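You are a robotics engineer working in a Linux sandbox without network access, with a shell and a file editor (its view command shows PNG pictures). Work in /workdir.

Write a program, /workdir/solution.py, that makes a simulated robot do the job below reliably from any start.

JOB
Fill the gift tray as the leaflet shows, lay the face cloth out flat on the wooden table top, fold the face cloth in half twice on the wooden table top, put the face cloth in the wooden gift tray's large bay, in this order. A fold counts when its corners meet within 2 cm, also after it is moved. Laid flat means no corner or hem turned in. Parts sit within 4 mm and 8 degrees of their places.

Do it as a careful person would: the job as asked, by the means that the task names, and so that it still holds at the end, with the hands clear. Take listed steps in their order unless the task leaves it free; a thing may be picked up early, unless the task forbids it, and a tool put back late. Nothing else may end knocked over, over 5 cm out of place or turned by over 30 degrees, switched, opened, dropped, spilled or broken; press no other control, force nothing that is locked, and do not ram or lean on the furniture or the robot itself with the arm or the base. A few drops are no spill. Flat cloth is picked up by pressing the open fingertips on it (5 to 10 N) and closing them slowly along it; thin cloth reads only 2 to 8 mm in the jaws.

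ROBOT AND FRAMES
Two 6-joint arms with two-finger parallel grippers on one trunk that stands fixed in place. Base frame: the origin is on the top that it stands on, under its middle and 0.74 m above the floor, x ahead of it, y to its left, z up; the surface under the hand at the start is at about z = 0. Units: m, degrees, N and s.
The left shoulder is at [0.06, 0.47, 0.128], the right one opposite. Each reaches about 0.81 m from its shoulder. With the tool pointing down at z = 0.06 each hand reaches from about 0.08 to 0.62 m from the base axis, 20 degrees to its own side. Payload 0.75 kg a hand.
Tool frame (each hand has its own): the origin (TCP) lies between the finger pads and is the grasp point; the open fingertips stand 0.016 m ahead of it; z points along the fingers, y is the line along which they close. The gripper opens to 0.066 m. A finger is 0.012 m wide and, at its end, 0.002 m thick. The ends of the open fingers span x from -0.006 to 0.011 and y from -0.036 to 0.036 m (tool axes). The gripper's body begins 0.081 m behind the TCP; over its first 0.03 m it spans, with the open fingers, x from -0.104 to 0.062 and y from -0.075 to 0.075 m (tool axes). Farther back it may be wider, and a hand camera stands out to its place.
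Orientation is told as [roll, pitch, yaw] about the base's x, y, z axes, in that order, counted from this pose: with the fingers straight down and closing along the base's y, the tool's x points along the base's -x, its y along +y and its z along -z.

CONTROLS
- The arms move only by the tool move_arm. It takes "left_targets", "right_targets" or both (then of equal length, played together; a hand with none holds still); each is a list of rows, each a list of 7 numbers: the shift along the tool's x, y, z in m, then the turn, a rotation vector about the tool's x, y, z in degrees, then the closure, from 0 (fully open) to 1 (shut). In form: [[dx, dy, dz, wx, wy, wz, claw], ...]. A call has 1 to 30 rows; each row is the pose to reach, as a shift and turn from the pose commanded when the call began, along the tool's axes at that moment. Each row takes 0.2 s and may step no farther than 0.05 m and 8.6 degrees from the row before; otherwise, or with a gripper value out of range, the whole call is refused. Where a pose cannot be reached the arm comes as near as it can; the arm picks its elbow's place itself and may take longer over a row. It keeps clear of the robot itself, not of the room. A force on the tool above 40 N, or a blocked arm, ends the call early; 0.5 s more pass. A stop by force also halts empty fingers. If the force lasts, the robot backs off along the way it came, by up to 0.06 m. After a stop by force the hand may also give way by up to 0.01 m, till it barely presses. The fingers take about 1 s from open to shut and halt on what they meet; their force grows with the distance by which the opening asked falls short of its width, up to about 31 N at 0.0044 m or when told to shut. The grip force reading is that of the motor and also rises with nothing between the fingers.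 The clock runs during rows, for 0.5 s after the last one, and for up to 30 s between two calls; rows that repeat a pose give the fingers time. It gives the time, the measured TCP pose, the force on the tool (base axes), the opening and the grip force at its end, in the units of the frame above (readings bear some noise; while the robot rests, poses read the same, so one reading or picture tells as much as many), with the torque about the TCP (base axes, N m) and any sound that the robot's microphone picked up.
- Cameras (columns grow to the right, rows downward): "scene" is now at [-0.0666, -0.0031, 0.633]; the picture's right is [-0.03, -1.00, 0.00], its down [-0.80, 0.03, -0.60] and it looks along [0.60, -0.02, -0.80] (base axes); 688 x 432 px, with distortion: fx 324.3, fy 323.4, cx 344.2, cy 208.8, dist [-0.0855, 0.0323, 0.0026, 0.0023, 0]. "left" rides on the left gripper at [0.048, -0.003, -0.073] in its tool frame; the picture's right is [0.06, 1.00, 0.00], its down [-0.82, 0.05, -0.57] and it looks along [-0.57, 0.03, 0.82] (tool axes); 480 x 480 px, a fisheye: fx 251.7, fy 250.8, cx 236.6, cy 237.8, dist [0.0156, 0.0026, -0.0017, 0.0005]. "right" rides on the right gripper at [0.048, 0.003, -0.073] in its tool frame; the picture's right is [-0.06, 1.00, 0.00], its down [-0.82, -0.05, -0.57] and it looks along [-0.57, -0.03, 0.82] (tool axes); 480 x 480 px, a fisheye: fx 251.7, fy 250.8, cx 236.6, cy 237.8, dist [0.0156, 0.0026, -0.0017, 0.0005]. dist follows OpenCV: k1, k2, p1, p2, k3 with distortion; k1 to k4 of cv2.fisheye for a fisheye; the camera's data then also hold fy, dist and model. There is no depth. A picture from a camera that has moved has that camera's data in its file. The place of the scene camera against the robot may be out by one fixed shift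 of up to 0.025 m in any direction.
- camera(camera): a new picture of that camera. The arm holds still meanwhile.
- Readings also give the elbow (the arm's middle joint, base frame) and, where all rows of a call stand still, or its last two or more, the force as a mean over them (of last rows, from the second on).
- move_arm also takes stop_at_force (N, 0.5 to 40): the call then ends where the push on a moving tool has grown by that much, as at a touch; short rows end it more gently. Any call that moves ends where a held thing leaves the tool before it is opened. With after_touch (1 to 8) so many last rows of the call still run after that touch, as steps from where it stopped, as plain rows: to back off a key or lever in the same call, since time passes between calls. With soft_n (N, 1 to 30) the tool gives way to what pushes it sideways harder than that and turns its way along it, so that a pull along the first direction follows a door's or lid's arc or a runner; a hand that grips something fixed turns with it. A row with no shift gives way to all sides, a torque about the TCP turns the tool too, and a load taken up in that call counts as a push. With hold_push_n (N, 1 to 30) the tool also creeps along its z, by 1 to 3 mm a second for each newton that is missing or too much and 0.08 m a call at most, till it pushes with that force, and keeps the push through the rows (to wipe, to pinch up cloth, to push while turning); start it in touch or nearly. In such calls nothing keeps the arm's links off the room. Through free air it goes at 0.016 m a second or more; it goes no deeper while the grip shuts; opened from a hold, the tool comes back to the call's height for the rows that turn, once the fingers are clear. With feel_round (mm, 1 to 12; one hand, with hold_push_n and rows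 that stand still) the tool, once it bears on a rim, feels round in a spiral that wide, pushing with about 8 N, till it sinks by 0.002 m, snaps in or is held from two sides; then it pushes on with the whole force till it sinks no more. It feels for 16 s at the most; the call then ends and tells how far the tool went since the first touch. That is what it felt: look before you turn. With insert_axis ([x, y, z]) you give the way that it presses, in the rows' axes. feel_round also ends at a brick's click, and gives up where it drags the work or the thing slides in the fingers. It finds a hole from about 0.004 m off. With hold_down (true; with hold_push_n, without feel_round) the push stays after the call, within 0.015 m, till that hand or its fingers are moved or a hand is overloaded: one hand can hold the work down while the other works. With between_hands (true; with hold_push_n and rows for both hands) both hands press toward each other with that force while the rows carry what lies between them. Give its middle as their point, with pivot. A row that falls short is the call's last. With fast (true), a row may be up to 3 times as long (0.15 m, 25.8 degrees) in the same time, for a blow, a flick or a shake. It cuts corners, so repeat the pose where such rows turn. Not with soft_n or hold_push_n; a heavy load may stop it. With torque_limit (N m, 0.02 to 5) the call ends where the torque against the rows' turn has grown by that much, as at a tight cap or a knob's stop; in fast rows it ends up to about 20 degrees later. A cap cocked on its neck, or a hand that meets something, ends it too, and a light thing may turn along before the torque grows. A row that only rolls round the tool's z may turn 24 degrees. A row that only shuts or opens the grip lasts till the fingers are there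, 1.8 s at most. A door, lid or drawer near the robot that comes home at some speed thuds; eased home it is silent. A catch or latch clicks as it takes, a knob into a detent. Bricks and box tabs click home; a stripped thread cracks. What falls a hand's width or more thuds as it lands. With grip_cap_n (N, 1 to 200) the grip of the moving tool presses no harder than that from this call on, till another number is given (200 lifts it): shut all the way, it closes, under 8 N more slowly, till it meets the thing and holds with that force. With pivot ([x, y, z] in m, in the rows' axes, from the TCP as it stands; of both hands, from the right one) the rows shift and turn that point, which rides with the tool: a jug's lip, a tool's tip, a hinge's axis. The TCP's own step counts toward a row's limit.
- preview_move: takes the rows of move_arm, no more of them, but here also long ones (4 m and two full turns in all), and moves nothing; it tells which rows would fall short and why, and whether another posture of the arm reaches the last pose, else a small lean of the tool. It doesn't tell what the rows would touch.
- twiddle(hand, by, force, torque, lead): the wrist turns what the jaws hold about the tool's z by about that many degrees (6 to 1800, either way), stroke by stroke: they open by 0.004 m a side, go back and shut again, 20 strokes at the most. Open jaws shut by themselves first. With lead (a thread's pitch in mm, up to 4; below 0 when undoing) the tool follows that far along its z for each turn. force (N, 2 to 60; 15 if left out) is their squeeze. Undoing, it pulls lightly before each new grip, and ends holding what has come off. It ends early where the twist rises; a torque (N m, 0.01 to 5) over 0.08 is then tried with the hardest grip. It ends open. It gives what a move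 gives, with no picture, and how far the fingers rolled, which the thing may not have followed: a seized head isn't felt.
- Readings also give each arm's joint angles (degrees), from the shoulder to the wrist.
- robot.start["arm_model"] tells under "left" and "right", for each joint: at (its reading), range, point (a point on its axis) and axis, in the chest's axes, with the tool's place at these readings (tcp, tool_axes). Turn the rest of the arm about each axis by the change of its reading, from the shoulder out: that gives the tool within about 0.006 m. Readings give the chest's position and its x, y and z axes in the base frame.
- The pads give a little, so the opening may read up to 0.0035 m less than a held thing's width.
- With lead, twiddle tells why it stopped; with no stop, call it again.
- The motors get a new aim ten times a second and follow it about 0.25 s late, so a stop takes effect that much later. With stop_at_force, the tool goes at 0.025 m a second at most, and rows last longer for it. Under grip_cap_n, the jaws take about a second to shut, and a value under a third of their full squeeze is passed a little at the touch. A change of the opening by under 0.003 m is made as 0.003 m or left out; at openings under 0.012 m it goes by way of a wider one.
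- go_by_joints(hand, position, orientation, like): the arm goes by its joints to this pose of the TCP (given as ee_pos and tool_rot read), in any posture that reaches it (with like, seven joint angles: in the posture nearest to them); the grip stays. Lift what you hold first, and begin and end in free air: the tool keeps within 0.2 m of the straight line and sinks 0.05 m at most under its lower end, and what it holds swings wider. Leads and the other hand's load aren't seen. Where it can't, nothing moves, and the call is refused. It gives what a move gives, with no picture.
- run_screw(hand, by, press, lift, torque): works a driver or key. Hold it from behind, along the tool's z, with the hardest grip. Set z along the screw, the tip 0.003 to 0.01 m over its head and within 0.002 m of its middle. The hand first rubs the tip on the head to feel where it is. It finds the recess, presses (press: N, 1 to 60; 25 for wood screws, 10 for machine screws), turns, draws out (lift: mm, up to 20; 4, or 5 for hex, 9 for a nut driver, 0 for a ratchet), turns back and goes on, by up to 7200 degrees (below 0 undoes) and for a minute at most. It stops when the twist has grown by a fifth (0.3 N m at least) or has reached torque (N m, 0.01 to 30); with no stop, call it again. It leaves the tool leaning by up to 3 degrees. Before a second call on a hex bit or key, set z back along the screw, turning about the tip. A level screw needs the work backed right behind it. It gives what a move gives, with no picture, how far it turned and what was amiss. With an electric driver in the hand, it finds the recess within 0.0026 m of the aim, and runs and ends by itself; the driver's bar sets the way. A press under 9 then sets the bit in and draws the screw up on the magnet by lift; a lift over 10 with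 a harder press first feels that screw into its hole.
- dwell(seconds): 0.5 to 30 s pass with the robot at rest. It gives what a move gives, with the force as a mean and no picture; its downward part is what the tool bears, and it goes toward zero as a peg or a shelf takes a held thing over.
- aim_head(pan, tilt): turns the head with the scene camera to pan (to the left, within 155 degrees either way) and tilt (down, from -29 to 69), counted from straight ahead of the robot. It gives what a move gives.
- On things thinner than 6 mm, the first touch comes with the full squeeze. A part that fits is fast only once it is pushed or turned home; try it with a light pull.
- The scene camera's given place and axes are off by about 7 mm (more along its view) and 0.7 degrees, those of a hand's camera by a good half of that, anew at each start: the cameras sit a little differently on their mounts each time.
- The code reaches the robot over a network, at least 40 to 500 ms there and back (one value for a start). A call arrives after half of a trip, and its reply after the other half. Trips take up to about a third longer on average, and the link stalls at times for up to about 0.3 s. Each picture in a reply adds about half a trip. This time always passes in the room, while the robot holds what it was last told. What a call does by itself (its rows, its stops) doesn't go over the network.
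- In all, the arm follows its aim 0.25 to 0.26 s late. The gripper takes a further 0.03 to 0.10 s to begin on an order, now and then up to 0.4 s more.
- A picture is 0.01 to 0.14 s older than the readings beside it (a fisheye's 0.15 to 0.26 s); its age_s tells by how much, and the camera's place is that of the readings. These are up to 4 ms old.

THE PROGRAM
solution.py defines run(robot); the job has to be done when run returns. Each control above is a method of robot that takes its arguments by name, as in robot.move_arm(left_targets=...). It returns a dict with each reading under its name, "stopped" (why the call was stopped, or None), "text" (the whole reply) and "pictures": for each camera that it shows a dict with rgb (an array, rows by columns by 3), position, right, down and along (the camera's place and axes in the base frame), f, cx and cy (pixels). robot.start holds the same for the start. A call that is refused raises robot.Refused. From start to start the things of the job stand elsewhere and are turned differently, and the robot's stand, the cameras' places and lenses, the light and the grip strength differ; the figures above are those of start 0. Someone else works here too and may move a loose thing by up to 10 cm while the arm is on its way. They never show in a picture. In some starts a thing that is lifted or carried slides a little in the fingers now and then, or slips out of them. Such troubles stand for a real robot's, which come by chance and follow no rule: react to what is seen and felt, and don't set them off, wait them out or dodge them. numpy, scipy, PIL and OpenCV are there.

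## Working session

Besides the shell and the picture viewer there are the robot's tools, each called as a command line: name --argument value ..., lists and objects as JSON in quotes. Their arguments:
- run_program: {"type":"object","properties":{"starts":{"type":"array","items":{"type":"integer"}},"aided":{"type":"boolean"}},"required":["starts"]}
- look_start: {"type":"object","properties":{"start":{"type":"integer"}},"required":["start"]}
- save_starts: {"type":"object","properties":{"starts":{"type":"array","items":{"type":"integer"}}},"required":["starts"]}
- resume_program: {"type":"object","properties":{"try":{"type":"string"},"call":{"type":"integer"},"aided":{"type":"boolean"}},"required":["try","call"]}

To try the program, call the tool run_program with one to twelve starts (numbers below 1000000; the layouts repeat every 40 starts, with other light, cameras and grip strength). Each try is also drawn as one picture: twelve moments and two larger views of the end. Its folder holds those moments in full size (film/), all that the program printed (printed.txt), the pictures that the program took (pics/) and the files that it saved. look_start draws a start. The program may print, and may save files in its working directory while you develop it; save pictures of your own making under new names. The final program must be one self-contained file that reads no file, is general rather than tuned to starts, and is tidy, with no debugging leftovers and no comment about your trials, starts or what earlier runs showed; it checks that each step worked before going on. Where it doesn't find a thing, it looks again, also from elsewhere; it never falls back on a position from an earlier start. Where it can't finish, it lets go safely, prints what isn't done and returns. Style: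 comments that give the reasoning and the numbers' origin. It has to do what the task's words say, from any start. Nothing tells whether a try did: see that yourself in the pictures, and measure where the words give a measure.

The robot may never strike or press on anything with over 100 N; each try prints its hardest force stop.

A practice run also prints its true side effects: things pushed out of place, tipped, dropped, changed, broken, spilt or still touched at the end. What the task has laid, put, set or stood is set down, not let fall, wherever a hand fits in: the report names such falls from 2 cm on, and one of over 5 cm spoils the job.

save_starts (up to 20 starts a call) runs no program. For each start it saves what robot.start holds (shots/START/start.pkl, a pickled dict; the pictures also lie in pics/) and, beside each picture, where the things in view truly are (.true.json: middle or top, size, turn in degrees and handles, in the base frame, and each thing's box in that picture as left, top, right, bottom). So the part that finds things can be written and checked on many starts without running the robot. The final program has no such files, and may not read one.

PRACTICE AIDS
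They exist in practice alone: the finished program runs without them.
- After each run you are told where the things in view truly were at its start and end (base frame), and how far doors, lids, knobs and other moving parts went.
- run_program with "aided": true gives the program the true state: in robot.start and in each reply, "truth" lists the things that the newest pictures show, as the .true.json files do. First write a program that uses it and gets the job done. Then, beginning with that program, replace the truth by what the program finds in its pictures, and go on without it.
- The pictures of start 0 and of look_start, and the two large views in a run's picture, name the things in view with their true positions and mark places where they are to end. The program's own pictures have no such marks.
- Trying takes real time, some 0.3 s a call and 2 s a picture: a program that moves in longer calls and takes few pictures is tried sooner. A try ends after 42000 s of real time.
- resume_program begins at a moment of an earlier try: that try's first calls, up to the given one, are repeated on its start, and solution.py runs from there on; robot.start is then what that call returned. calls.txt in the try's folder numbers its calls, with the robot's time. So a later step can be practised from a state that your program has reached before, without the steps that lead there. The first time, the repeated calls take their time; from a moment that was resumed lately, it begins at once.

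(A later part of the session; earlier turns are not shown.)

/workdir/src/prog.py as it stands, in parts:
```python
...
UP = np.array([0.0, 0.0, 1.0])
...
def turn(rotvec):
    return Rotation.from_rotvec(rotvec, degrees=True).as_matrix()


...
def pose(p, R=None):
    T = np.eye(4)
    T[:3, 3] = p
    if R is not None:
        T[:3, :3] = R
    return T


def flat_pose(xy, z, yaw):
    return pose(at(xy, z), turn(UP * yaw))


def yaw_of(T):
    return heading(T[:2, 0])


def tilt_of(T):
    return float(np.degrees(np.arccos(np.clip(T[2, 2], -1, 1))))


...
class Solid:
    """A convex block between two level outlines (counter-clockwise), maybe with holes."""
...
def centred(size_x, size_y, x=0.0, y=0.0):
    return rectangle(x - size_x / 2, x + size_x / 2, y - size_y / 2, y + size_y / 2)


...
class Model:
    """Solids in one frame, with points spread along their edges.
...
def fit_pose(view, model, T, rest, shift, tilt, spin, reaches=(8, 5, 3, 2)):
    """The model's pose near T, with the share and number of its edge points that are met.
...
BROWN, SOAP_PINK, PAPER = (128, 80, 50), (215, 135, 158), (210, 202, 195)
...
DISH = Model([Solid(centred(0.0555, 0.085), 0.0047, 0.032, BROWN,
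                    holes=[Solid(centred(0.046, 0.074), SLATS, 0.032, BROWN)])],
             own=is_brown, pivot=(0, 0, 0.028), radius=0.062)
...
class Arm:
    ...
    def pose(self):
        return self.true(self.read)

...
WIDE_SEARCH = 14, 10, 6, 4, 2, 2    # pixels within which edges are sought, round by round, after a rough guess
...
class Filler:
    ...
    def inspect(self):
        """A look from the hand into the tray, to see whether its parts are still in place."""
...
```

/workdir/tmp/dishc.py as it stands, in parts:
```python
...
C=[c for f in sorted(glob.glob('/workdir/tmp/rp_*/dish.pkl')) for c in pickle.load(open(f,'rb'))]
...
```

```bash
cd /workdir && cat src/g_outline.py src/i_run.py
```

```text
from f_parts import *
# ----------------------------------------------------------------------------
# Seeing the cloth: its outline on the table, its corners and edges.
# ----------------------------------------------------------------------------
SIDE = 0.300        # of the square cloth
LAYER = 0.006       # height that each layer adds


def line_through(points):
    """Middle, direction (first point to last) and largest deviation of the best line."""
    middle = points.mean(0)
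    direction = np.linalg.svd(points - middle, full_matrices=False)[2][0]
    direction = direction * np.sign(direction @ (points[-1] - points[0]) + 1e-12)
    return middle, direction, np.abs((points - middle) @ left_of(direction)).max()


def left_of(v):
    return vec(-v[1], v[0])


def crossing(first, second):
    (a, u, _), (b, v, _) = first, second
    return a + u * ((b - a) @ left_of(v)) / (u @ left_of(v) + 1e-12)


class Corner:
    """A convex corner.  Going round counter-clockwise, one edge comes in and one goes out."""

    def __init__(self, coming, going):
        self.xy = crossing(coming, going)
        self.edges = going[1], -coming[1]               # both pointing away from it
        self.inward = unit(going[1] - coming[1])
        self.angle = wrap(heading(self.edges[1]) - heading(self.edges[0]))
        self.rough = coming[2] + going[2]

    def inside(self, depth):
        return self.xy + depth * self.inward


class Outline:
    """The cloth's footprint as one picture shows it, for cloth between the heights z0 and z1.

    Only the part within `reach` of `around`, along x and y, is traced.
    """
    STEP = 0.002

    def __init__(self, view, z0=0.0, z1=LAYER, around=(0.3, 0.0), reach=0.8):
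        count, labels, stats, _ = cv2.connectedComponentsWithStats(
            cv2.morphologyEx(view.mask(is_purple), cv2.MORPH_OPEN, np.ones((3, 3))))
        if count < 2 or stats[1:, 4].max() < 300:
            raise Trouble('the face cloth is not in sight')
        patch = (labels == 1 + stats[1:, 4].argmax()).astype(np.uint8)
        # Blue over green is +0.28 on the cloth and -0.17 on wood, in sun or shade; the edge lies half way.
        green, blue = view.rgb[..., 1], view.rgb[..., 2]
        purple = np.where(cv2.dilate(patch, np.ones((5, 5))), (blue - green) / (blue + green + 20) - 0.05, -0.2)
        pixels = np.stack(np.meshgrid(*map(np.arange, patch.shape[::-1])), -1)
        # The hand is black, or grey where it shines; so is the cloth's rim in the shade, but only as a thin line.
        soft = cv2.blur(view.rgb, (3, 3))
        hand = (soft.max(-1) < np.where(soft[..., 0] - soft[..., 2] < 16, 110, 62)) & (patch == 0)
        hand = cv2.morphologyEx(hand.astype(np.uint8), cv2.MORPH_OPEN, np.ones((5, 5)))
        for model, T in view.fingers:       # a finger can also mirror the table
            for solid in model.solids:
                vertices = view.project(apply(T, np.vstack([solid.low, solid.high])))
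                cv2.fillConvexPoly(hand, cv2.convexHull(vertices.astype(np.int32)), 1)
        hidden = cv2.dilate(hand | ~view.shows(pixels, 2), np.ones((9, 9)))
        # The silhouette is the footprint smeared along the line of sight; what the views
        # of it on the lowest and the highest level have in common is the footprint.
        spots = view.on_level(pixels[patch > 0][::7], z0)[:, :2]
        origin, end = np.clip([spots.min(0) - 0.02, spots.max(0) + 0.02], vec(*around) - reach, vec(*around) + reach)
        if min(end - origin) < 0.02:
            raise Trouble('the face cloth is not where it was')
        grid = origin + 0.001 * np.stack(np.meshgrid(*map(np.arange, (end - origin) / 0.001)), -1)
        levels = [view.project(np.dstack([grid, np.full(grid.shape[:2], z)])) for z in (z0, z1)]
        inside = np.min([view.sample(level, purple.astype(np.float32)) for level in levels], 0) > 0
        contours = cv2.findContours(inside.astype(np.uint8), cv2.RETR_EXTERNAL, cv2.CHAIN_APPROX_NONE)[0]
        if not contours:
            raise Trouble('the face cloth is not in sight')
        contour = max(contours, key=cv2.contourArea)
        self.area = cv2.contourArea(contour) * 1e-6
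        ring = contour[::int(np.sign(cv2.contourArea(contour, True))) or 1, 0]
        ring = origin + 0.001 * np.mean([np.roll(ring, k, 0) for k in range(-2, 3)], 0)
        run = np.r_[0, np.cumsum(np.linalg.norm(np.diff(ring, axis=0), axis=1))]
        self.points = np.column_stack([np.interp(np.arange(0, run[-1], self.STEP), run, c) for c in ring.T])
        seen = view.project(np.column_stack([self.points, np.full(len(self.points), (z0 + z1) / 2)]))
        # It isn't the cloth's own edge where a finger or a border cuts it off.
        self.clear = (view.sample(seen[None], hidden)[0] == 0) & (np.abs(self.points - around).max(1) < reach - 0.003)
        self.view, self.top, self.middle = view, z1, self.points.mean(0)
        self.corners = self.find_corners()

    def stretch(self, start, near, far):
        """The line through the outline between two distances from point `start`; None if it is hidden."""
        ks = (start + np.arange(round(near / self.STEP), round(far / self.STEP) + 1)) % len(self.points)
        return line_through(self.points[ks[self.clear[ks]]]) if self.clear[ks].mean() > 0.6 else None

    def find_corners(self):
        """Corners of about a right angle, judged by the edges from 8 to 50 mm away."""
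        before, after = (np.roll(self.points, k, 0) - self.points for k in (12, -12))
        bend = np.sum(unit(before) * unit(after), 1)
        corners = []
        for i in np.flatnonzero((bend > -0.5) & (bend >= np.max([np.roll(bend, k) for k in range(-12, 13)], 0))):
            coming, going = self.stretch(i, -0.05, -0.008), self.stretch(i, 0.008, 0.05)
            if coming and going:
                corner = Corner(coming, going)
                if 60 < corner.angle < 115 and np.linalg.norm(corner.xy - self.points[i]) < 0.012:
                    corners.append(corner)
        return corners

    def rectangle(self, depth, width, within):
        """Its corners, counter-clockwise from the near left one, if it is a rectangle of about that size."""
        box = cv2.boxPoints(cv2.minAreaRect(self.points.astype(np.float32)))
        count = len(self.points)
        marks = sorted(np.linalg.norm(self.points - corner, axis=1).argmin() for corner in box)
        spans = [np.arange(a + 4, b - 3) % count for a, b in zip(marks, marks[1:] + [marks[0] + count])]
        if min(map(len, spans)) < 10:
            return None
        lines = [line_through(self.points[span]) for span in spans]
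        corners = np.array([crossing(lines[i - 1], lines[i]) for i in range(4)])
        corners = np.roll(corners, -(corners @ (-1, 1)).argmax(), 0)
        sides = np.linalg.norm(np.roll(corners, -1, 0) - corners, axis=1)
        log('  rectangle', mm(sides), 'stray', mm([line[2] for line in lines]), mm(corners[0]), '%.0f' % heading(corners[0] - corners[1]))  #dbg
        fits = np.abs(sides - (width, depth) * 2).max() < within and max(line[2] for line in lines) < within
        return corners if fits else None

    def corner_near(self, xy):
        near = [c for c in self.corners if np.linalg.norm(c.xy - xy) < 0.03]
        if not near:
            raise Trouble("the face cloth's corner is not where it was")
        return min(near, key=lambda c: np.linalg.norm(c.xy - xy))

    def distance_from(self, other):
        """How near the other outline four fifths of this one's clear points are."""
        gaps = np.linalg.norm(self.points[self.clear, None] - other.points, axis=2).min(1)
        return np.percentile(gaps, 80) if len(gaps) else np.inf

    def deviation(self, a, b):
        """How far the outline strays at most from the straight edge between two points."""
        way = a + np.linspace(0.05, 0.95, 30)[:, None] * (b - a)
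        return np.linalg.norm(way[:, None] - self.points, axis=2).min(1).max()

    def extent(self, origin, direction, within):
        """How far the outline reaches from `origin` along `direction`, in a strip of half-width `within`."""
        along, across = (self.points - origin) @ direction, (self.points - origin) @ left_of(direction)
        strip = (np.abs(across) < within) & (along > 0)
        if (strip & self.clear).sum() < within / self.STEP:
            raise Trouble("the face cloth's edge is hidden")
        return np.median(along[strip & self.clear])

    def is_rolled(self, corners):
        """Whether a hem lies rolled back on top of the folded cloth, whose corners are given.

        A roll's flank changes the brightness by a sixth or more within 6 mm, smooth cloth by a twenty-fifth.
        """
        u, v = np.meshgrid(np.linspace(0.2, 0.8, 90), np.linspace(0.1, 0.7, 90))
        grid = corners[0] + u[..., None] * (corners[1] - corners[0]) + v[..., None] * (corners[3] - corners[0])
        light = np.log(self.view.sample(self.view.project(np.dstack([grid, np.full(u.shape, self.top)]))).sum(-1) + 1)
        light = cv2.GaussianBlur(light, (0, 0), 1.5, sigmaY=4)
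        log('  rolled %.2f' % np.median(np.abs(light[:, 6:] - light[:, :-6]).max(1)))  #dbg
        return np.median(np.abs(light[:, 6:] - light[:, :-6]).max(1)) > 0.09
from h_cloth import *
# ----------------------------------------------------------------------------
# The job
# ----------------------------------------------------------------------------
def run(robot):
    body = Body(robot)
    to_do = ['fill the gift tray', 'spread the face cloth, fold it twice and put it in the large bay']
    try:
        filler = Filler(body, calibrate(body))
        checkpoint('cal', body, filler.tray)  #dbg
        filler.survey()
        filler.fill()
        checkpoint('filled', body, filler)  #dbg
        to_do = to_do[1:]
        Folder(body, filler).fold_and_stow()
        to_do = ['put a part back that has left its place in the gift tray']
        filler.inspect()
        filler.fill()       # moves nothing if that look has found all in place
        print('The gift tray is filled, with the folded face cloth in its large bay.')
    except (Trouble, robot.Refused) as trouble:
        print('Not done: %s.  Reason: %s.' % ('; '.join(to_do), trouble))
        log('GAVE UP', trouble)  #dbg
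    try:
        body.set_free()
        park(body, *body.arms)
    except (Trouble, robot.Refused) as trouble:
        print('The hands could not be taken clear: %s.' % trouble)
    body.look(); rel('end'); final_parts()  #dbg
```

```bash
cd /workdir && cat src/h_cloth.py; cat tmp/dishc.py
```

```text
from g_outline import *
# ----------------------------------------------------------------------------
# The cloth: spread, folded toward the robot, folded from right to left, laid in the bay.
# ----------------------------------------------------------------------------
LOOSE, FLAT, HALVED, QUARTERED, STOWED, FINISHED = range(6)
WORK_Y = -0.06              # middle line of the spread cloth: both hands reach all that they must from there
STAGE = vec(0.26, 0.04)     # where a corner is dragged to, within reach of both hands
PINCH_PUSH, PINCH_FORCE = 7, 14     # the full squeeze would leave lasting tucks; under 12 N the jaws stall
HEM_FORCE, HEM_OPENING = 10, 0.04
CORNER_OPENING = 0.048       # a narrower span of this stiff cloth doesn't buckle
HOVER = 0.07                # the fingertips' height for a look from the hand
# Round the second fold the outer layer's way is longer by pi times the layers' spacing, some 22 mm.
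# Shifting the first fold's upper layer by half of that shares it out between the two ends.
STAGGER = 0.008
HEM_ALONG = 0.016           # a hem is gripped this far from its corners
RELEASE = 0.037             # the stack is let go this far beyond the bay's middle: the outer finger just has room
ASIDE = 0.022               # it is gripped this far from its middle toward its open side, which would sag most
# The way there: the fingertips' distance back from that spot and to its left, and their height.  The stack hangs
# 0.11 m, and its lowest layer fans out onward and would tuck under.  So it comes in low over the tray's near left
# corner, whose two walls comb that layer back and outward, and is then dragged onto the floor.
LANDING = ((0.155, 0.09, 0.20), (0.155, 0.09, 0.124), (0.125, 0.01, 0.11), (0.08, -0.025, 0.09),
           (0.031, -0.01, 0.05), (0.008, 0, 0.026), (0, 0, 0.018))


def holds_cloth(arm):
    return 0.002 < arm.width < 0.025        # one pinched layer reads 4 to 6 mm, two read 8 to 13


class Folder:
    def __init__(self, body, filler):
        self.body, self.filler = body, filler
        self.left, self.right = body.arms
        self.sides = {self.left: 1, self.right: -1}
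        self.stage, self.sweeps = LOOSE, 0
        self.outline = None     # as the head saw it last

    # ---- seeing ----

    def overview(self, layers=1):
        park(self.body, *self.body.arms)
        self.outline = Outline(self.body.look(), 0, layers * LAYER)
        note_cloth('over', self.outline.view, self.outline)  #dbg
        return self.outline

    def close_up(self, arm, around, layers=1):
        """The outline as the hand itself sees it, so that its own errors drop out of its moves."""
        outline = Outline(self.body.look(arm), 0, layers * LAYER, around, 0.12)
        note_cloth(arm.side, outline.view, outline)  #dbg
        # Head and hand agree to some 15 mm; beyond that someone has moved the cloth.
        if not holds_cloth(arm): log('  agree %.1f' % (1000 * outline.distance_from(self.outline)))  #dbg
        if not holds_cloth(arm) and outline.distance_from(self.outline) > 0.022:
            raise Trouble('the face cloth is not where it was')
        return outline

    def corner_from(self, arm, xy):
        corner = self.close_up(arm, xy).corner_near(xy)
        log('corner', arm.side, mm(corner.xy), 'from guess', mm(corner.xy - xy), '%.0f %.1f' % (corner.angle, 1000 * corner.rough))  #dbg
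        return corner

    # ---- gripping ----

    def hover(self, spots, opening):
        """Brings the fingertips over their spots, {arm: (xy, tool axes)}."""
        self.body.move({arm: [(tips_at(xy, z, R), opening) for z in (0.10, HOVER)] for arm, (xy, R) in spots.items()})

    def press(self, spots, height, push):
        """Presses the fingertips on their spots, where the cloth is that high.  Gives where they came down."""
        def lower(*heights, **options):
            self.body.move({arm: [(tips_at(xy, z, R), None) for z in heights] for arm, (xy, R) in spots.items()},
                           **options)

        lower(0.05, height + 0.014)
        self.body.settle(list(spots), 0.002, 4)
        lower(height - 0.002, step=0.006, touching=True)
        self.body.grip(spots, None, 5, hold_push_n=push)
        for arm, (xy, _) in spots.items(): log('landed', arm.side, mm(tips_of(arm.pose) - at(xy, 0)), STATE['reply'][arm.side + '_force'])  #dbg
        return {arm: tips_of(arm.pose)[:2] for arm in spots}

    def pinch(self, arms, force=PINCH_FORCE, thickest=0.011):
        """Shuts the pressed fingers slowly and lifts what they have got off the table.  Gives how thick it was."""
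        stopped = self.body.grip(arms, 0, 5, hold_push_n=PINCH_PUSH, grip_cap_n=force)
        # The buckling cloth can pass for a slip, or stall the jaws.
        if stopped or any(arm.width > thickest for arm in arms):
            log('NOTE regrip', stopped, mm([arm.width for arm in arms]))  #dbg
            self.body.grip(arms, 0, 2, hold_push_n=PINCH_PUSH, grip_cap_n=force + 4)
        for arm in arms: log('pinched', arm.side, 'w %.4f' % arm.width, mm(tips_of(arm.pose)), STATE['reply'][arm.side + '_finger_force'])  #dbg
        thickness = max(arm.width for arm in arms)
        self.body.lift(arms, 0.012)
        return thickness

    def carry(self, paths, step=0.025, touching=False):
        """Moves the hands that hold the cloth through their poses, {arm: [pose, ...]}."""
        goals = {arm: [(T, None) for T in path] for arm, path in paths.items()}
        if not all(map(holds_cloth, paths)) or self.body.move(goals, step, touching=touching):
            raise Trouble('the face cloth was not held')

    def take_hem(self, ends, across, lean):
        """Both hands pinch the hem between two corners, {arm: xy}; the cloth lies toward `across` of it.

        The outer finger comes down just beside the hem.  The inner one doesn't slip on the cloth, so
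        the jaws gather what lies up to its spot.  Gives the corners as the hands saw them.
        """
        def spots():
            along = unit(ends[self.left] - ends[self.right])
            inward = left_of(along) * np.sign(left_of(along) @ across)
            return {arm: (ends[arm] - side * HEM_ALONG * along + 0.014 * inward,
                          down(heading(-side * along), lean, heading(-side * along))) for arm, side in self.sides.items()}

        self.hover(spots(), HEM_OPENING)
        ends = {arm: self.corner_from(arm, xy).xy for arm, xy in ends.items()}
        self.press(spots(), LAYER, PINCH_PUSH)
        self.pinch(list(ends), force=HEM_FORCE)
        return ends

    # ---- spreading ----

    def set_down(self, ends, opening, shift=(0, 0)):
        """Lays what is pinched on the table, {arm: xy}, and undoes the pinch in touch, which irons
        its crease out.  The hands may shift meanwhile, so that a hem's inner finger stays at rest."""
        poses = {arm: tips_at(xy, 0.003, arm.aim[:3, :3]) for arm, xy in ends.items()}
        self.carry({arm: [T] for arm, T in poses.items()}, 0.008, touching=True)
        self.body.move({arm: [(pose(at(shift, 0)) @ T, opening)] for arm, T in poses.items()}, rows=6, touching=True)
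        self.body.lift(ends, 0.04)

    def drag(self, corner):
        """Draws the cloth by a corner to where both hands reach it.  The pinch goes across the
        diagonal, since that also throws small flaps open."""
        arm, yaw = self.right, heading(corner.inward)
        self.hover({arm: (corner.inside(0.038), down(yaw))}, CORNER_OPENING)
        corner = self.corner_from(arm, corner.xy)
        start = self.press({arm: (corner.inside(0.038), down(yaw))}, LAYER, PINCH_PUSH)[arm]
        self.pinch([arm])
        self.carry({arm: [tips_at(xy, z, down(yaw)) for xy, z in ((start, 0.03), (STAGE, 0.03), (STAGE, 0.016))]})
        self.set_down({arm: STAGE}, CORNER_OPENING)

    def spread(self, first, second):
        """Lifts the cloth by the hem between two corners till it hangs, and lays it down toward the robot."""
        apart = 12      # the hands lean apart, or their bodies would touch on a slack hem
        half = SIDE / 2 - HEM_ALONG - 0.006     # a little slack, lest they pull it out of each other's grip
        self.take_hem({self.left: first.xy, self.right: second.xy}, first.inward + second.inward, apart)

        def both(*way):     # x, z and lean of the fingertips; the lean lets the arms reach high enough
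            return {arm: [tips_at((x, WORK_Y + side * half), z,
                                  down(-90 * side, lean, -45 * side) if lean else down(-90 * side, apart, -90 * side))
                          for x, z, lean in way] for arm, side in self.sides.items()}

        self.carry(both((0.27, 0.06, 0), (0.40, 0.315, 40), (0.49, 0.315, 45)))
        self.carry(both((0.48, 0.275, 45), (0.40, 0.24, 40)))
        self.carry(both((0.255, 0.07, 20), (0.185, 0.016, 0)))
        self.set_down({arm: (0.175, WORK_Y + side * half) for arm, side in self.sides.items()},
                      HEM_OPENING, (-HEM_OPENING / 2, 0))

    def free_edges(self, outline):
        """Pairs of corners that have one whole edge of the cloth between them, counter-clockwise."""
        return [(a, b) for a in outline.corners for b in outline.corners
                if 0.8 < np.linalg.norm(b.xy - a.xy) / SIDE < 1.08
                and min(a.edges[0] @ unit(b.xy - a.xy), b.edges[1] @ unit(a.xy - b.xy)) > 0.9
                and outline.deviation(a.xy, b.xy) < 0.03]

    def can_take(self, arm, corner):
        return all(arm.reaches(tips_at(corner.inside(0.035), z, down(heading(corner.inward)))) for z in (0, 0.10))

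    def flatten(self):
        """One step toward a flat cloth.  True if it lies flat already."""
        outline = self.overview()
        edges = sorted(self.free_edges(outline), key=lambda e: -unit(e[1].xy - e[0].xy) @ (0, -1))
        log('flatten', len(outline.corners), len(edges), '%.4f' % outline.area, mm([np.linalg.norm(a.xy - b.xy) for a, b in edges]))  #dbg
        lengths = [np.linalg.norm(a.xy - b.xy) for a, b in edges]
        if len(edges) == 4 and min(lengths) > 0.93 * max(lengths):     # a tucked corner shortens an edge by more
            return True
        edges = [(a, b) for a, b in edges if (b.xy - a.xy)[1] < -0.1
                 and self.can_take(self.left, a) and self.can_take(self.right, b)]
        corners = [c for c in outline.corners if self.can_take(self.right, c) and c.inward @ (STAGE - c.xy) < 0.08]
        if edges:
            self.spread(*edges[0])
        elif corners:
            self.drag(min(corners, key=lambda c: c.inward @ (STAGE - c.xy)))
        return False

    def bring(self, corners, goal, ahead, layers):
        """Slides the cloth under the pressed fingertips, till its middle is at the goal and it faces ahead."""
        middle, skew = corners.mean(0), heading(corners[0] + corners[3] - corners[1] - corners[2]) - 90
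        arm = self.right if self.right.reaches(tips_at(middle, 0.10, down(0))) else self.left
        self.hover({arm: (middle, down(skew))}, FULL_OPENING)
        self.press({arm: (middle, down(skew))}, layers * LAYER, 4)
        self.body.go(arm, tips_at(goal, tips_of(arm.aim)[2], down(heading(ahead))), step=0.015, touching=True)
        self.body.lift([arm], 0.05)

    # ---- folding ----

    def swing(self, starts, ends, stations):
        """Carries the held edge over an arc; stations are (share of the way, the fingertips' height)."""
        self.carry({arm: [tips_at(starts[arm] + u * (ends[arm] - starts[arm]), z, arm.aim[:3, :3]) for u, z in stations]
                    for arm in starts})

    def unroll(self, arms, onward, opening, stroke):
        """Opens the jaws on a finished fold.  The inner finger keeps its place, lest it drag the layers;
        then it rises a little and strokes onward, which tips the gathered hem the right way."""
        self.body.move({arm: [(pose(at(onward * (opening - arm.width) / 2, 0)) @ arm.aim, opening)] for arm in arms},
                       rows=6, touching=True)
        self.body.move({arm: [(pose(at(onward * d, z)) @ arm.aim, None) for d, z in ((0, 0.012), (stroke, 0.014), (stroke, 0.06))]
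                        for arm in arms}, 0.012)

    def fold_first(self, corners):
        """Both hands bring the far edge onto the near one."""
        back = unit(corners[0] - corners[3])
        far = self.take_hem({self.left: corners[3], self.right: corners[2]}, back, 0)
        near = {arm: xy + (SIDE - 0.016) * back for arm, xy in far.items()}     # the pinch draws the cloth along

        def ends():     # the gathered hem unrolls to some 30 mm, and the stagger skews it a little
            along = unit(near[self.left] - near[self.right])
            return {arm: near[arm] + (STAGGER - side * (HEM_ALONG + 0.002)) * along - (0.029 - 0.0015 * side) * left_of(along)
                    for arm, side in self.sides.items()}

        starts = {arm: tips_of(arm.aim)[:2] for arm in far}
        self.swing(starts, ends(), ((0.05, 0.03), (0.25, 0.08), (0.5, 0.095), (0.7, 0.08)))
        for arm in far:
            with contextlib.suppress(Trouble):      # if the corner is hidden now, the estimate has to do
                near[arm] = self.corner_from(arm, near[arm]).xy
        self.swing(starts, ends(), ((1, 0.028), (1, 0.012)))
        self.body.settle(self.body.arms, 0.0015, 3)
        for arm in near: log('fold1 w %.4f' % arm.width, 'end err', mm(tips_of(arm.pose) - at(ends()[arm], 0.012)))  #dbg
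        self.unroll(self.body.arms, back, 0.046, 0)

    def fold_second(self, corners):
        """The right hand brings the middle of the right end, both layers, onto the left end."""
        arm, middle = self.right, 0.072
        along = unit(corners[0] - corners[1])
        ahead = -left_of(along)

        def end_seen(guess, outward):
            """The point of an end that lies `middle` ahead of the open edge."""
            outline = self.close_up(arm, guess - 0.02 * ahead, 2)
            inner = guess - 0.04 * outward - 0.04 * ahead
            inner += (middle - outline.extent(inner + 0.015 * outward, -ahead, 0.016)) * ahead
            log('  end', mm(inner + outline.extent(inner, outward, 0.015) * outward - guess))  #dbg
            return inner + outline.extent(inner, outward, 0.015) * outward

        R = down(heading(ahead))
        self.hover({arm: (corners[1] + middle * ahead + 0.022 * along, R)}, CORNER_OPENING)
        right_end = end_seen(corners[1] + middle * ahead, -along)
        left_end = right_end + corners[0] - corners[1] - 0.018 * along      # the pinch draws the cloth along
        landed = self.press({arm: (right_end + 0.022 * along, R)}, 2 * LAYER, PINCH_PUSH)[arm]
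        # From the end to the inner finger, and 11 mm by which the layers creep on when they are let go.
        held = landed - right_end + (arm.width / 2 + 0.011) * along
        held -= 2 * (held @ along) * along      # mirrored by the fold
        # A pinch that closes no further than 11 mm has a ridge in it that slips out, and holds that much less.
        held += np.interp(self.pinch([arm]), (0.009, 0.011), (0, 0.007)) * along
        if arm.width < 0.0055:
            raise Trouble('the pinch has missed a layer')
        # Half way over, and a little toward the robot, the hand's camera has the left end in full view.
        self.swing({arm: landed}, {arm: left_end + held - 0.02 * ahead}, ((0.05, 0.03), (0.25, 0.08), (0.55, 0.09)))
        with contextlib.suppress(Trouble):
            left_end = end_seen(left_end, along)
        self.swing({arm: landed}, {arm: left_end + held}, ((0.75, 0.072), (1, 0.038), (1, 0.02)))
        self.body.settle([arm], 0.0015, 3)
        log('fold2 held', mm(held), 'end err', mm(tips_of(arm.pose) - at(left_end + held, 0.02)))  #dbg
        self.unroll([arm], along, FULL_OPENING, 0.025)

    def needs_sweep(self, outline, corners):
        return self.sweeps < 3 and outline.is_rolled(corners)       # what three sweeps don't shift is a shadow

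    def sweep(self, corners, floor=0.0):
        """Strokes a rolled-back hem to the left, just above the flat layers.  It stands in a bow, so
        the fingers pass on both sides of its middle."""
        along = unit(corners[0] - corners[1])
        ahead = -left_of(along)
        way = [tips_at(corners[0] + 0.068 * ahead - short * along, floor + z, down(heading(-along)))
               for short, z in ((0.11, 0.09), (0.11, 0.033), (0.005, 0.033), (0.005, 0.09))]
        self.body.go(self.left, *way[:2], opening=0.04, step=0.03)
        self.body.settle([self.left], 0.002, 3)
        self.body.go(self.left, *way[2:], step=0.012, touching=True)
        self.sweeps += 1

    # ---- into the tray ----

    def bay(self):
        """The middle of the large bay, and the way across it that leads ahead."""
        tray = self.filler.tray
        return apply(tray, at(LARGE_BAY, 0))[:2], tray[:2, 1] * np.sign(tray[0, 1])

    def stow(self, corners):
        """The left hand pinches the far edge, where the layers hang together, and lays the stack in the bay."""
        arm = self.left

        def way(xy, ahead, *stations):
            """Poses by how far back of xy and how high the fingertips are.  The hand is rolled, so that
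            the outer finger is on the table when the inner one is on the stack."""
            R = down(heading(ahead) - 90, 14, heading(-ahead))
            return [tips_at(xy - back * ahead + left * left_of(ahead), z, R) for back, left, z in stations]

        ahead = unit(corners[2] + corners[3] - corners[0] - corners[1])
        middle = corners.mean(0) + ASIDE * left_of(ahead)
        self.hover({arm: (middle + 0.05 * ahead, down(heading(ahead) - 90))}, FULL_OPENING)
        start = middle + (self.close_up(arm, middle + 0.075 * ahead, 4).extent(middle, ahead, 0.04) - 0.026) * ahead
        self.press({arm: (start, way(start, ahead, (0, 0, 0))[0][:3, :3])}, 0.009, PINCH_PUSH)
        self.pinch([arm], thickest=0.023)
        self.carry({arm: way(start, ahead, (0.01, 0, 0.05), (0.06, 0, 0.11), (0.10, 0, 0.20))})
        for _ in range(2):      # the second look shows whether the tray has been moved meanwhile
            self.filler.seek_tray(self.body.look())
            bay, onward = self.bay()
            end = bay + RELEASE * onward + (ASIDE - 0.01) * left_of(onward)     # it drifts toward its open side
            self.carry({arm: way(end, onward, LANDING[0])})
        rel('hang')  #dbg
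        self.carry({arm: way(end, onward, *LANDING[1:4])}, 0.016)
        self.carry({arm: way(end, onward, *LANDING[4:])}, 0.016, touching=True)
        log('  bay', mm(bay), 'tips', mm(tips_of(arm.pose)), 'w %.4f' % arm.width)  #dbg
        self.body.go(arm, *way(end, onward, (-0.008, 0, 0.02)), opening=FULL_OPENING, rows=6, touching=True)
        self.body.go(arm, pose(UP * 0.06) @ arm.aim, step=0.012)

    def in_bay(self, points, margin):
        """Which of the points lie within the large bay, widened by the margin."""
        local = apply(np.linalg.inv(levelled(self.filler.tray)), np.insert(points, 2, 0, -1))[..., :2]
        return (np.abs(local - LARGE_BAY) < vec(*BAY_SIZE) / 2 + margin).all(-1)

    def tidy(self):
        """One step toward a cloth that lies smooth and wholly inside the bay.  True if it does already."""
        arm = self.left     # it looks from a little ahead of the bay's middle, so that its fingers hide nothing
        bay, onward = self.bay()
        self.filler.travel(pose(at(bay + (0.008, 0), 0.22), down(0)), 0.12, opening=FULL_OPENING)
        outline = Outline(self.body.look(arm), FLOOR + 3 * LAYER, FLOOR + 4 * LAYER)
        self.filler.track_tray(outline.view)
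        note_cloth('bay', outline.view, outline); rel('stowed'); checkpoint('stowed', self.body, self)  #dbg
        corners = outline.rectangle(SIDE / 2, SIDE / 2, 0.035)
        if corners is None:
            raise Trouble('the face cloth has come unfolded in the tray')
        if self.needs_sweep(outline, corners):
            log('NOTE sweep in bay')  #dbg
            self.sweep(corners, FLOOR)
        elif not self.in_bay(outline.points, 0.004).all():
            log('NOTE bring in bay')  #dbg
            self.bring(corners, bay, onward, 5)
        else:
            return True
        return False

    # ---- the whole ----

    def advance(self):
        """Looks at the cloth and takes the next step that it needs.  True once it needs none."""
        # Each step, with the cloth's size and layers before it and where its middle should be.
        steps = {FLAT: (self.fold_first, (SIDE, SIDE), 1, (0.295, WORK_Y)),
                 HALVED: (self.fold_second, (SIDE / 2, SIDE), 2, (0.23, WORK_Y)),
                 QUARTERED: (self.stow, (SIDE / 2, SIDE / 2), 4, (0.235, 0.0))}
        if self.stage not in steps:
            self.stage += self.flatten() if self.stage == LOOSE else self.tidy()
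            return self.stage == FINISHED
        step, size, layers, place = steps[self.stage]
        outline = self.overview(layers)
        corners = outline.rectangle(*size, 0.025)
        rel('step%d' % (self.stage - 1)); checkpoint('step%d' % (self.stage - 1), self.body, self, corners)  #dbg
        if self.stage == QUARTERED and self.in_bay(outline.middle, 0):
            self.stage = STOWED
        elif corners is None:       # a fold that was cut short at its very end has still done its work
            folded = self.stage < QUARTERED and outline.rectangle(*steps[self.stage + 1][1], 0.015) is not None
            self.stage = self.stage + 1 if folded else LOOSE
        elif self.stage == QUARTERED and self.needs_sweep(outline, corners):
            log('NOTE sweep')  #dbg
            self.sweep(corners)
        elif np.linalg.norm(corners.mean(0) - place) > 0.03 or abs(heading(corners[0] - corners[1]) - 90) > 10:
            log('NOTE bring', mm(corners.mean(0) - place))  #dbg
            self.bring(corners, place, toward(0), layers)
        else:
            step(corners)
            self.stage += 1
        return False

    def fold_and_stow(self):
        if not self.body.persist(self.advance, 24):     # without any trouble it takes seven steps
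            raise Trouble('the face cloth is not ' + ('laid out flat', 'folded', 'folded twice', 'in the bay',
                                                     'lying neatly in the bay')[self.stage])
import sys,glob,pickle; sys.path.insert(0,'/workdir/src'); sys.dont_write_bytecode=True
from prog import *
C=[c for f in sorted(glob.glob('/workdir/tmp/rp_*/dish.pkl')) for c in pickle.load(open(f,'rb'))]
if __name__=='__main__':
  ims=[]
  for c in C:
    t=c['truth']; print(c['run'],t['tilt'],t['centre'],t['yaw'])
    if t['tilt']>175:
        P=flat_pose(np.array(t['centre'])+c['off'],t['centre'][2]-0.016,yaw_of(c['T']))
        for v in c['views'][1:3]:
            g=np.stack(np.meshgrid(np.linspace(-.05,.05,301),np.linspace(-.05,.05,301)),-1)
            im=np.clip(v.sample(v.project(apply(P,np.insert(g,2,0.032,-1))))*1.4,0,255).astype(np.uint8)[:,:,::-1].copy(); im[::30,::3]=255; im[::3,::30]=255; ims.append(im)
  cv2.imwrite('/workdir/tmp/m.png',np.vstack([np.hstack(ims[:4]),np.hstack(ims[4:8])]))
```

```bash
cd /workdir/tmp && cat > dish2.py <<'EOF'
from dishc import C
from prog import *
UNDER = Model([Solid(centred(0.0555, 0.085), 0, 0.0273, BROWN, holes=[Solid(centred(0.046, 0.074), 0.011, 0.0273, BROWN)])]
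              + [Solid(centred(0.054, 0.008, 0, y), 0.011, 0.032, BROWN) for y in (-0.03, 0.03)], own=is_brown, pivot=(0,0,0.028), radius=0.062)
print(C[0].keys())
for c in C:
    T=c['T']; t=c['truth']
    if 40<tilt_of(T)<140: print(c['run'],'side',t['tilt']); continue
    Tu = T if tilt_of(T)<90 else T @ pose(UP*0.032, turn([180,0,0]))
    level=flat_pose(Tu[:2,3],Tu[2,3],yaw_of(Tu))
    res=[]
    for model in (DISH,UNDER):
        per=[max((fit_pose(view,model,s,c['others']+view.fingers,0.006,10,6,WIDE_SEARCH) for s in (Tu,level)),key=lambda f:f[1]*(f[2]>40)) for view in c['views'][1:]]
        res.append(' '.join('%.2f/%d'%f[1:] for f in per)+' mean %.2f'%np.mean([f[1] for f in per]))
    print(c['run'],'true tilt',t['tilt'],'skin %.0f'%tilt_of(T),'| DISH',res[0],'| UNDER',res[1])
EOF
python3 dish2.py
```

```text
dict_keys(['run', 'views', 'T', 'others', 'truth', 'off'])
089_start63 true tilt 28 skin 30 | DISH 0.77/178 0.65/130 0.57/133 mean 0.66 | UNDER 0.60/152 0.35/72 0.55/140 mean 0.50
089_start66 true tilt 0 skin 12 | DISH 0.53/121 0.62/131 0.71/156 mean 0.62 | UNDER 0.66/169 0.66/164 0.56/159 mean 0.63
089_start72 true tilt 18 skin 19 | DISH 0.68/136 0.65/156 0.70/167 mean 0.67 | UNDER 0.59/143 0.47/142 0.50/148 mean 0.52
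089_start75 true tilt 179 skin 17 | DISH 0.52/110 0.52/122 0.72/126 mean 0.59 | UNDER 0.60/173 0.72/181 0.65/123 mean 0.65
089_start78 true tilt 180 skin 8 | DISH 0.53/81 0.31/66 0.40/84 mean 0.41 | UNDER 0.72/131 0.57/142 0.63/153 mean 0.64
090_start75 side 89
092_start81 true tilt 20 skin 29 | DISH 0.77/160 0.70/165 0.53/101 mean 0.67 | UNDER 0.61/123 0.39/106 0.54/132 mean 0.52
092_start81 true tilt 20 skin 29 | DISH 0.71/120 0.70/166 0.64/119 mean 0.68 | UNDER 0.54/124 0.61/157 0.53/114 mean 0.56
092_start81 side 90
092_start81 side 90
092_start84 true tilt 29 skin 30 | DISH 0.72/165 0.65/133 0.53/122 mean 0.63 | UNDER 0.60/153 0.51/130 0.55/141 mean 0.56
092_start84 true tilt 0 skin 13 | DISH 0.79/138 0.73/181 0.69/135 mean 0.74 | UNDER 0.60/122 0.60/179 0.54/122 mean 0.58
092_start87 true tilt 180 skin 20 | DISH 0.51/89 0.51/103 0.56/123 mean 0.53 | UNDER 0.37/93 0.75/181 0.67/157 mean 0.60
092_start87 true tilt 165 skin 24 | DISH 0.43/47 0.50/105 0.50/122 mean 0.48 | UNDER 0.57/129 0.66/150 0.60/139 mean 0.61
092_start87 true tilt 163 skin 24 | DISH 0.47/99 0.42/88 0.64/150 mean 0.51 | UNDER 0.55/108 0.64/159 0.67/165 mean 0.62
092_start87 true tilt 180 skin 9 | DISH 0.54/108 0.67/163 0.40/85 mean 0.54 | UNDER 0.77/153 0.67/201 0.71/142 mean 0.72
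092_start87 true tilt 180 skin 11 | DISH 0.49/103 0.66/163 0.40/83 mean 0.52 | UNDER 0.78/177 0.68/205 0.72/144 mean 0.73
092_start90 true tilt 25 skin 30 | DISH 0.62/145 0.73/90 0.72/167 mean 0.69 | UNDER 0.53/138 0.30/65 0.45/119 mean 0.43
092_start90 true tilt 0 skin 14 | DISH 0.75/152 0.71/156 0.74/129 mean 0.73 | UNDER 0.40/102 0.55/167 0.37/95 mean 0.44
092_start93 true tilt 17 skin 24 | DISH 0.63/125 0.56/120 0.72/151 mean 0.64 | UNDER 0.48/124 0.44/108 0.53/121 mean 0.48
```

```bash
cd /workdir/tmp && cat > e1.py <<'EOF'
from ed import *
import inspect; print(inspect.getsource(sub), inspect.getsource(between))
EOF
python3 e1.py; cat ../src/dbgtools.py
```

```text
def sub(f,a,b):
    f='/workdir/src/'+f; s=open(f).read(); assert s.count(a)==1,(f,a,s.count(a)); open(f,'w').write(s.replace(a,b))
 def between(f,a,b,new):
    """replace from the start of a up to (not including) b"""
    f='/workdir/src/'+f; s=open(f).read(); assert s.count(a)==1,(f,a,s.count(a)); i=s.index(a); j=s.index(b,i+len(a)) if b else len(s); open(f,'w').write(s[:i]+new+s[j:])

"""Development only: logging and overlays."""
import time, pickle
_f=None; _t0=time.time(); KEPT=[]; STATE={'calls':0,'time':0,'truth':{}}
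def log(*a):
    global _f
    if _f is None: _f=open('log.txt','w')
    print('%3d %5.1f'%(STATE['calls'],STATE['time']),*a,file=_f,flush=True)
def mm(v): return '['+' '.join('%.1f'%(1000*x) for x in v)+']'
def mmdeg(d): return mm(d[:3])+'('+' '.join('%.1f'%x for x in d[3:])+')'
def keep(view,scene,tag,fitted=(0,),marks=()):
    im=np.clip(view.rgb,0,255).astype(np.uint8)[:,:,::-1].copy(); k=2
    im=cv2.resize(im,None,fx=k,fy=k,interpolation=cv2.INTER_CUBIC)
    pt=lambda a:tuple(int(round(((q+.5)*k-.5)*16)) for q in a)
    for w in (fitted if scene else ()):
        P,n,f,wt=find_edges(view,[scene[w]]+scene[:w]+scene[w+1:],2); u=view.project(apply(scene[w][1],P))
        for a,b in zip(u,f):
            g=np.linalg.norm(a-b); cv2.circle(im,pt(a),20,(0,0,255) if np.isnan(g) else (0,255,0) if g<1 else (0,255,255),-1,cv2.LINE_AA,4)
    for i,P in enumerate(marks):
        for a in view.project(np.atleast_2d(P)): cv2.circle(im,pt(a),36,[(0,255,0),(0,0,255),(255,255,0),(0,255,255)][i%4],-1,cv2.LINE_AA,4)
    if view.fisheye: im=cv2.rotate(im,cv2.ROTATE_180)
    KEPT.append(tag); cv2.imwrite('k%03d_%s.jpg'%(STATE['calls'],tag.replace(' ','')),im,[1,88])
class Spy:
    def __init__(s,robot):
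        s._r=robot; s.start=robot.start; s.Refused=robot.Refused; s._see(robot.start)
        s._f=None if isinstance(robot,Replay) else open('rec.pkl','wb'); s._rec('start',{},robot.start)
    def _rec(s,n,k,r):
        if s._f: pickle.dump((n,k,dict(r)),s._f); s._f.flush()
    def _see(s,r):
        STATE['time']=r.get('time',STATE['time']); STATE['reply']=r
        for t in r.get('truth') or []: STATE['truth'][t['name']]=t
    def __getattr__(s,n):
        f=getattr(s._r,n)
        def g(**k):
            r=f(**k); STATE['calls']+=1; s._see(r); s._rec(n,k,r); return r
        return g
def checkpoint(name,*objs):
    body=objs[0]; r=body.robot; body.robot=None; pickle.dump((STATE['calls'],objs),open('cp_%s.pkl'%name,'wb')); body.robot=r; log('CHECKPOINT',name)
def restore(robot,path):
    n,objs=pickle.load(open('/workdir/runs/'+path,'rb')); objs[0].robot=Spy(robot); STATE['calls']=n; return objs
def truth(name):
    return STATE['truth'].get(name)
def records(run):
    import glob
    f=open(sorted(glob.glob('/workdir/runs/%s/rec.pkl'%(run if run.endswith('/') else run+'*')))[-1],'rb'); out=[]
    while True:
        try: out.append(pickle.load(f))
        except EOFError: return out
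class Replay:
    Refused=KeyError
    def __init__(s,run,skip=0): s.r=records(run); s.i=skip; s.start=s.r[skip][2]
    def __getattr__(s,n):
        def g(**k):
            s.i+=1; m,_,r=s.r[s.i]; assert m==n,(s.i,m,n); return r
        return g
def keep_outline(view,o,tag,z=0.003,marks=()):
    """the picture rectified to the table, seen from above (x up, y left)"""
    m=o.middle; n=260; k=0.001
    g=np.stack(np.meshgrid(np.arange(-n,n),np.arange(-n,n)),-1); P=np.dstack([m[0]-g[...,1]*k,m[1]-g[...,0]*k,np.full(g.shape[:2],z)])
    im=np.clip(view.sample(view.project(P)),0,255).astype(np.uint8)[:,:,::-1].copy()
    pt=lambda p:(int(round(n-(p[1]-m[1])/k)),int(round(n-(p[0]-m[0])/k)))
    for p,c in zip(o.points[::2],o.clear[::2]): cv2.circle(im,pt(p),0,(0,255,0) if c else (0,0,255),-1)
    for c in o.corners: cv2.line(im,pt(c.xy),pt(c.inside(.02)),(0,255,255),1); cv2.putText(im,'%.0f/%.1f'%(c.angle,c.rough*1000),pt(c.inside(.03)),0,.4,(255,255,255),1)
    for i,p in enumerate(marks): cv2.circle(im,pt(p),2,[(0,255,0),(0,0,255),(255,255,0),(0,255,255)][i%4],-1)
    cv2.imwrite('k%03d_%s.jpg'%(STATE['calls'],tag.replace(' ','')),im,[1,90])
def true_corners():
    t=truth('face cloth'); return None if t is None else np.array(t['own_corners'])
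def note_cloth(tag,view,o):
    C=true_corners(); keep_outline(view,o,tag,marks=[] if C is None else C)
    if C is not None:
        near=[(int(np.linalg.norm(C[:,:2]-c.xy,axis=1).argmin()),c) for c in o.corners]
        log('  see',tag,'area %.4f'%o.area,' '.join('c%d%s'%(i,mm(c.xy-C[i,:2])) for i,c in near),'| true',(C*1000).round().astype(int).tolist(),truth('face cloth').get('lies_open'))
def note_head(body,tag):
    v=body.look()
    try: note_cloth(tag,v,Outline(v))
    except Trouble: pass
def rel(tag):
    C=true_corners()
    if C is None: return
    D=max(np.linalg.norm(a[:2]-b[:2]) for a in C for b in C); t=truth('face cloth')
    log('REL',tag,((C-C[3])*1000).round().astype(int)[:3].tolist(),mm(C[3]),'max %.0f'%(D*1000),'top',t['top_z'],t.get('lies_open'))
def variant():
    import os
    return int(os.getcwd().split('start')[-1].split('/')[0]) if 'start' in os.getcwd() else 0
def final_parts():
    t=truth('wooden gift tray')
    if t is None: return
    T=flat_pose(t['centre'],0,t['yaw']); o=''
    for n,s in (('slatted soap dish',OBLONG_POCKET),('blossom bath soap',OBLONG_POCKET),('hand balm tin',ROUND_POCKET)):
        p=truth(n); d=apply(np.linalg.inv(T),np.array(p['centre']))-at(s,0); o+=' %s %s y%.0f t%.0f'%(n.split()[-1],mm(d).replace('.0',''),wrap(p['yaw']-t['yaw'],180),p['tilt'])
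    log('PARTS',o)
NAMES={'soap dish':'slatted soap dish','soap':'blossom bath soap','tin':'hand balm tin'}
def frame_off(f):
    t=truth('wooden gift tray'); return at(f.tray[:2,3]-t['centre'][:2],0)
def note_located(f,part,views,T,agreement):
    t=truth(NAMES[part.name]); c=apply(T,UP*part.height/2); ims=[]
    log('LOCATED',part.name,'%.2f'%agreement,len(views),mm(c),'tilt %.0f'%tilt_of(T),'' if t is None else '/%d err %s'%(t['tilt'],mm(c-t['centre']-frame_off(f))))
    for v in views:
        cc=v.project(c); h=0.07*v.focal[0]/np.linalg.norm(c-v.T[:3,3]); sg=-1 if v.fisheye else 1
        im=np.clip(v.sample(cc+sg*np.stack(np.meshgrid(*[np.linspace(-h,h,200)]*2),-1)),0,255).astype(np.uint8)[:,:,::-1].copy()
        P=apply(T,part.skin.points+part.skin.middle); vis=np.sum((part.skin.normals@T[:3,:3].T)*(P-v.T[:3,3]),1)<0
        for p,top in zip(v.project(P[vis]),part.skin.normals[vis,2]>0.9):
            q=((p-cc)*sg/h+1)*99.5; cv2.circle(im,(int(round(q[0])),int(round(q[1]))),0,[(255,0,0),(0,255,255)][int(top)],-1)
        ims.append(im)
    cv2.imwrite('k%03d_loc.jpg'%STATE['calls'],np.hstack(ims),[1,92])
def note_part(f,part,tag):
    if truth('wooden gift tray') is None: return
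    f.body.look(); t=truth(NAMES[part.name])
    log('   part',tag,'middle in tool',mm(apply(np.linalg.inv(f.arm.pose),t['centre']+frame_off(f))-FINGERTIP),'tilt',t['tilt'],t.get('foot_top_z'))
```

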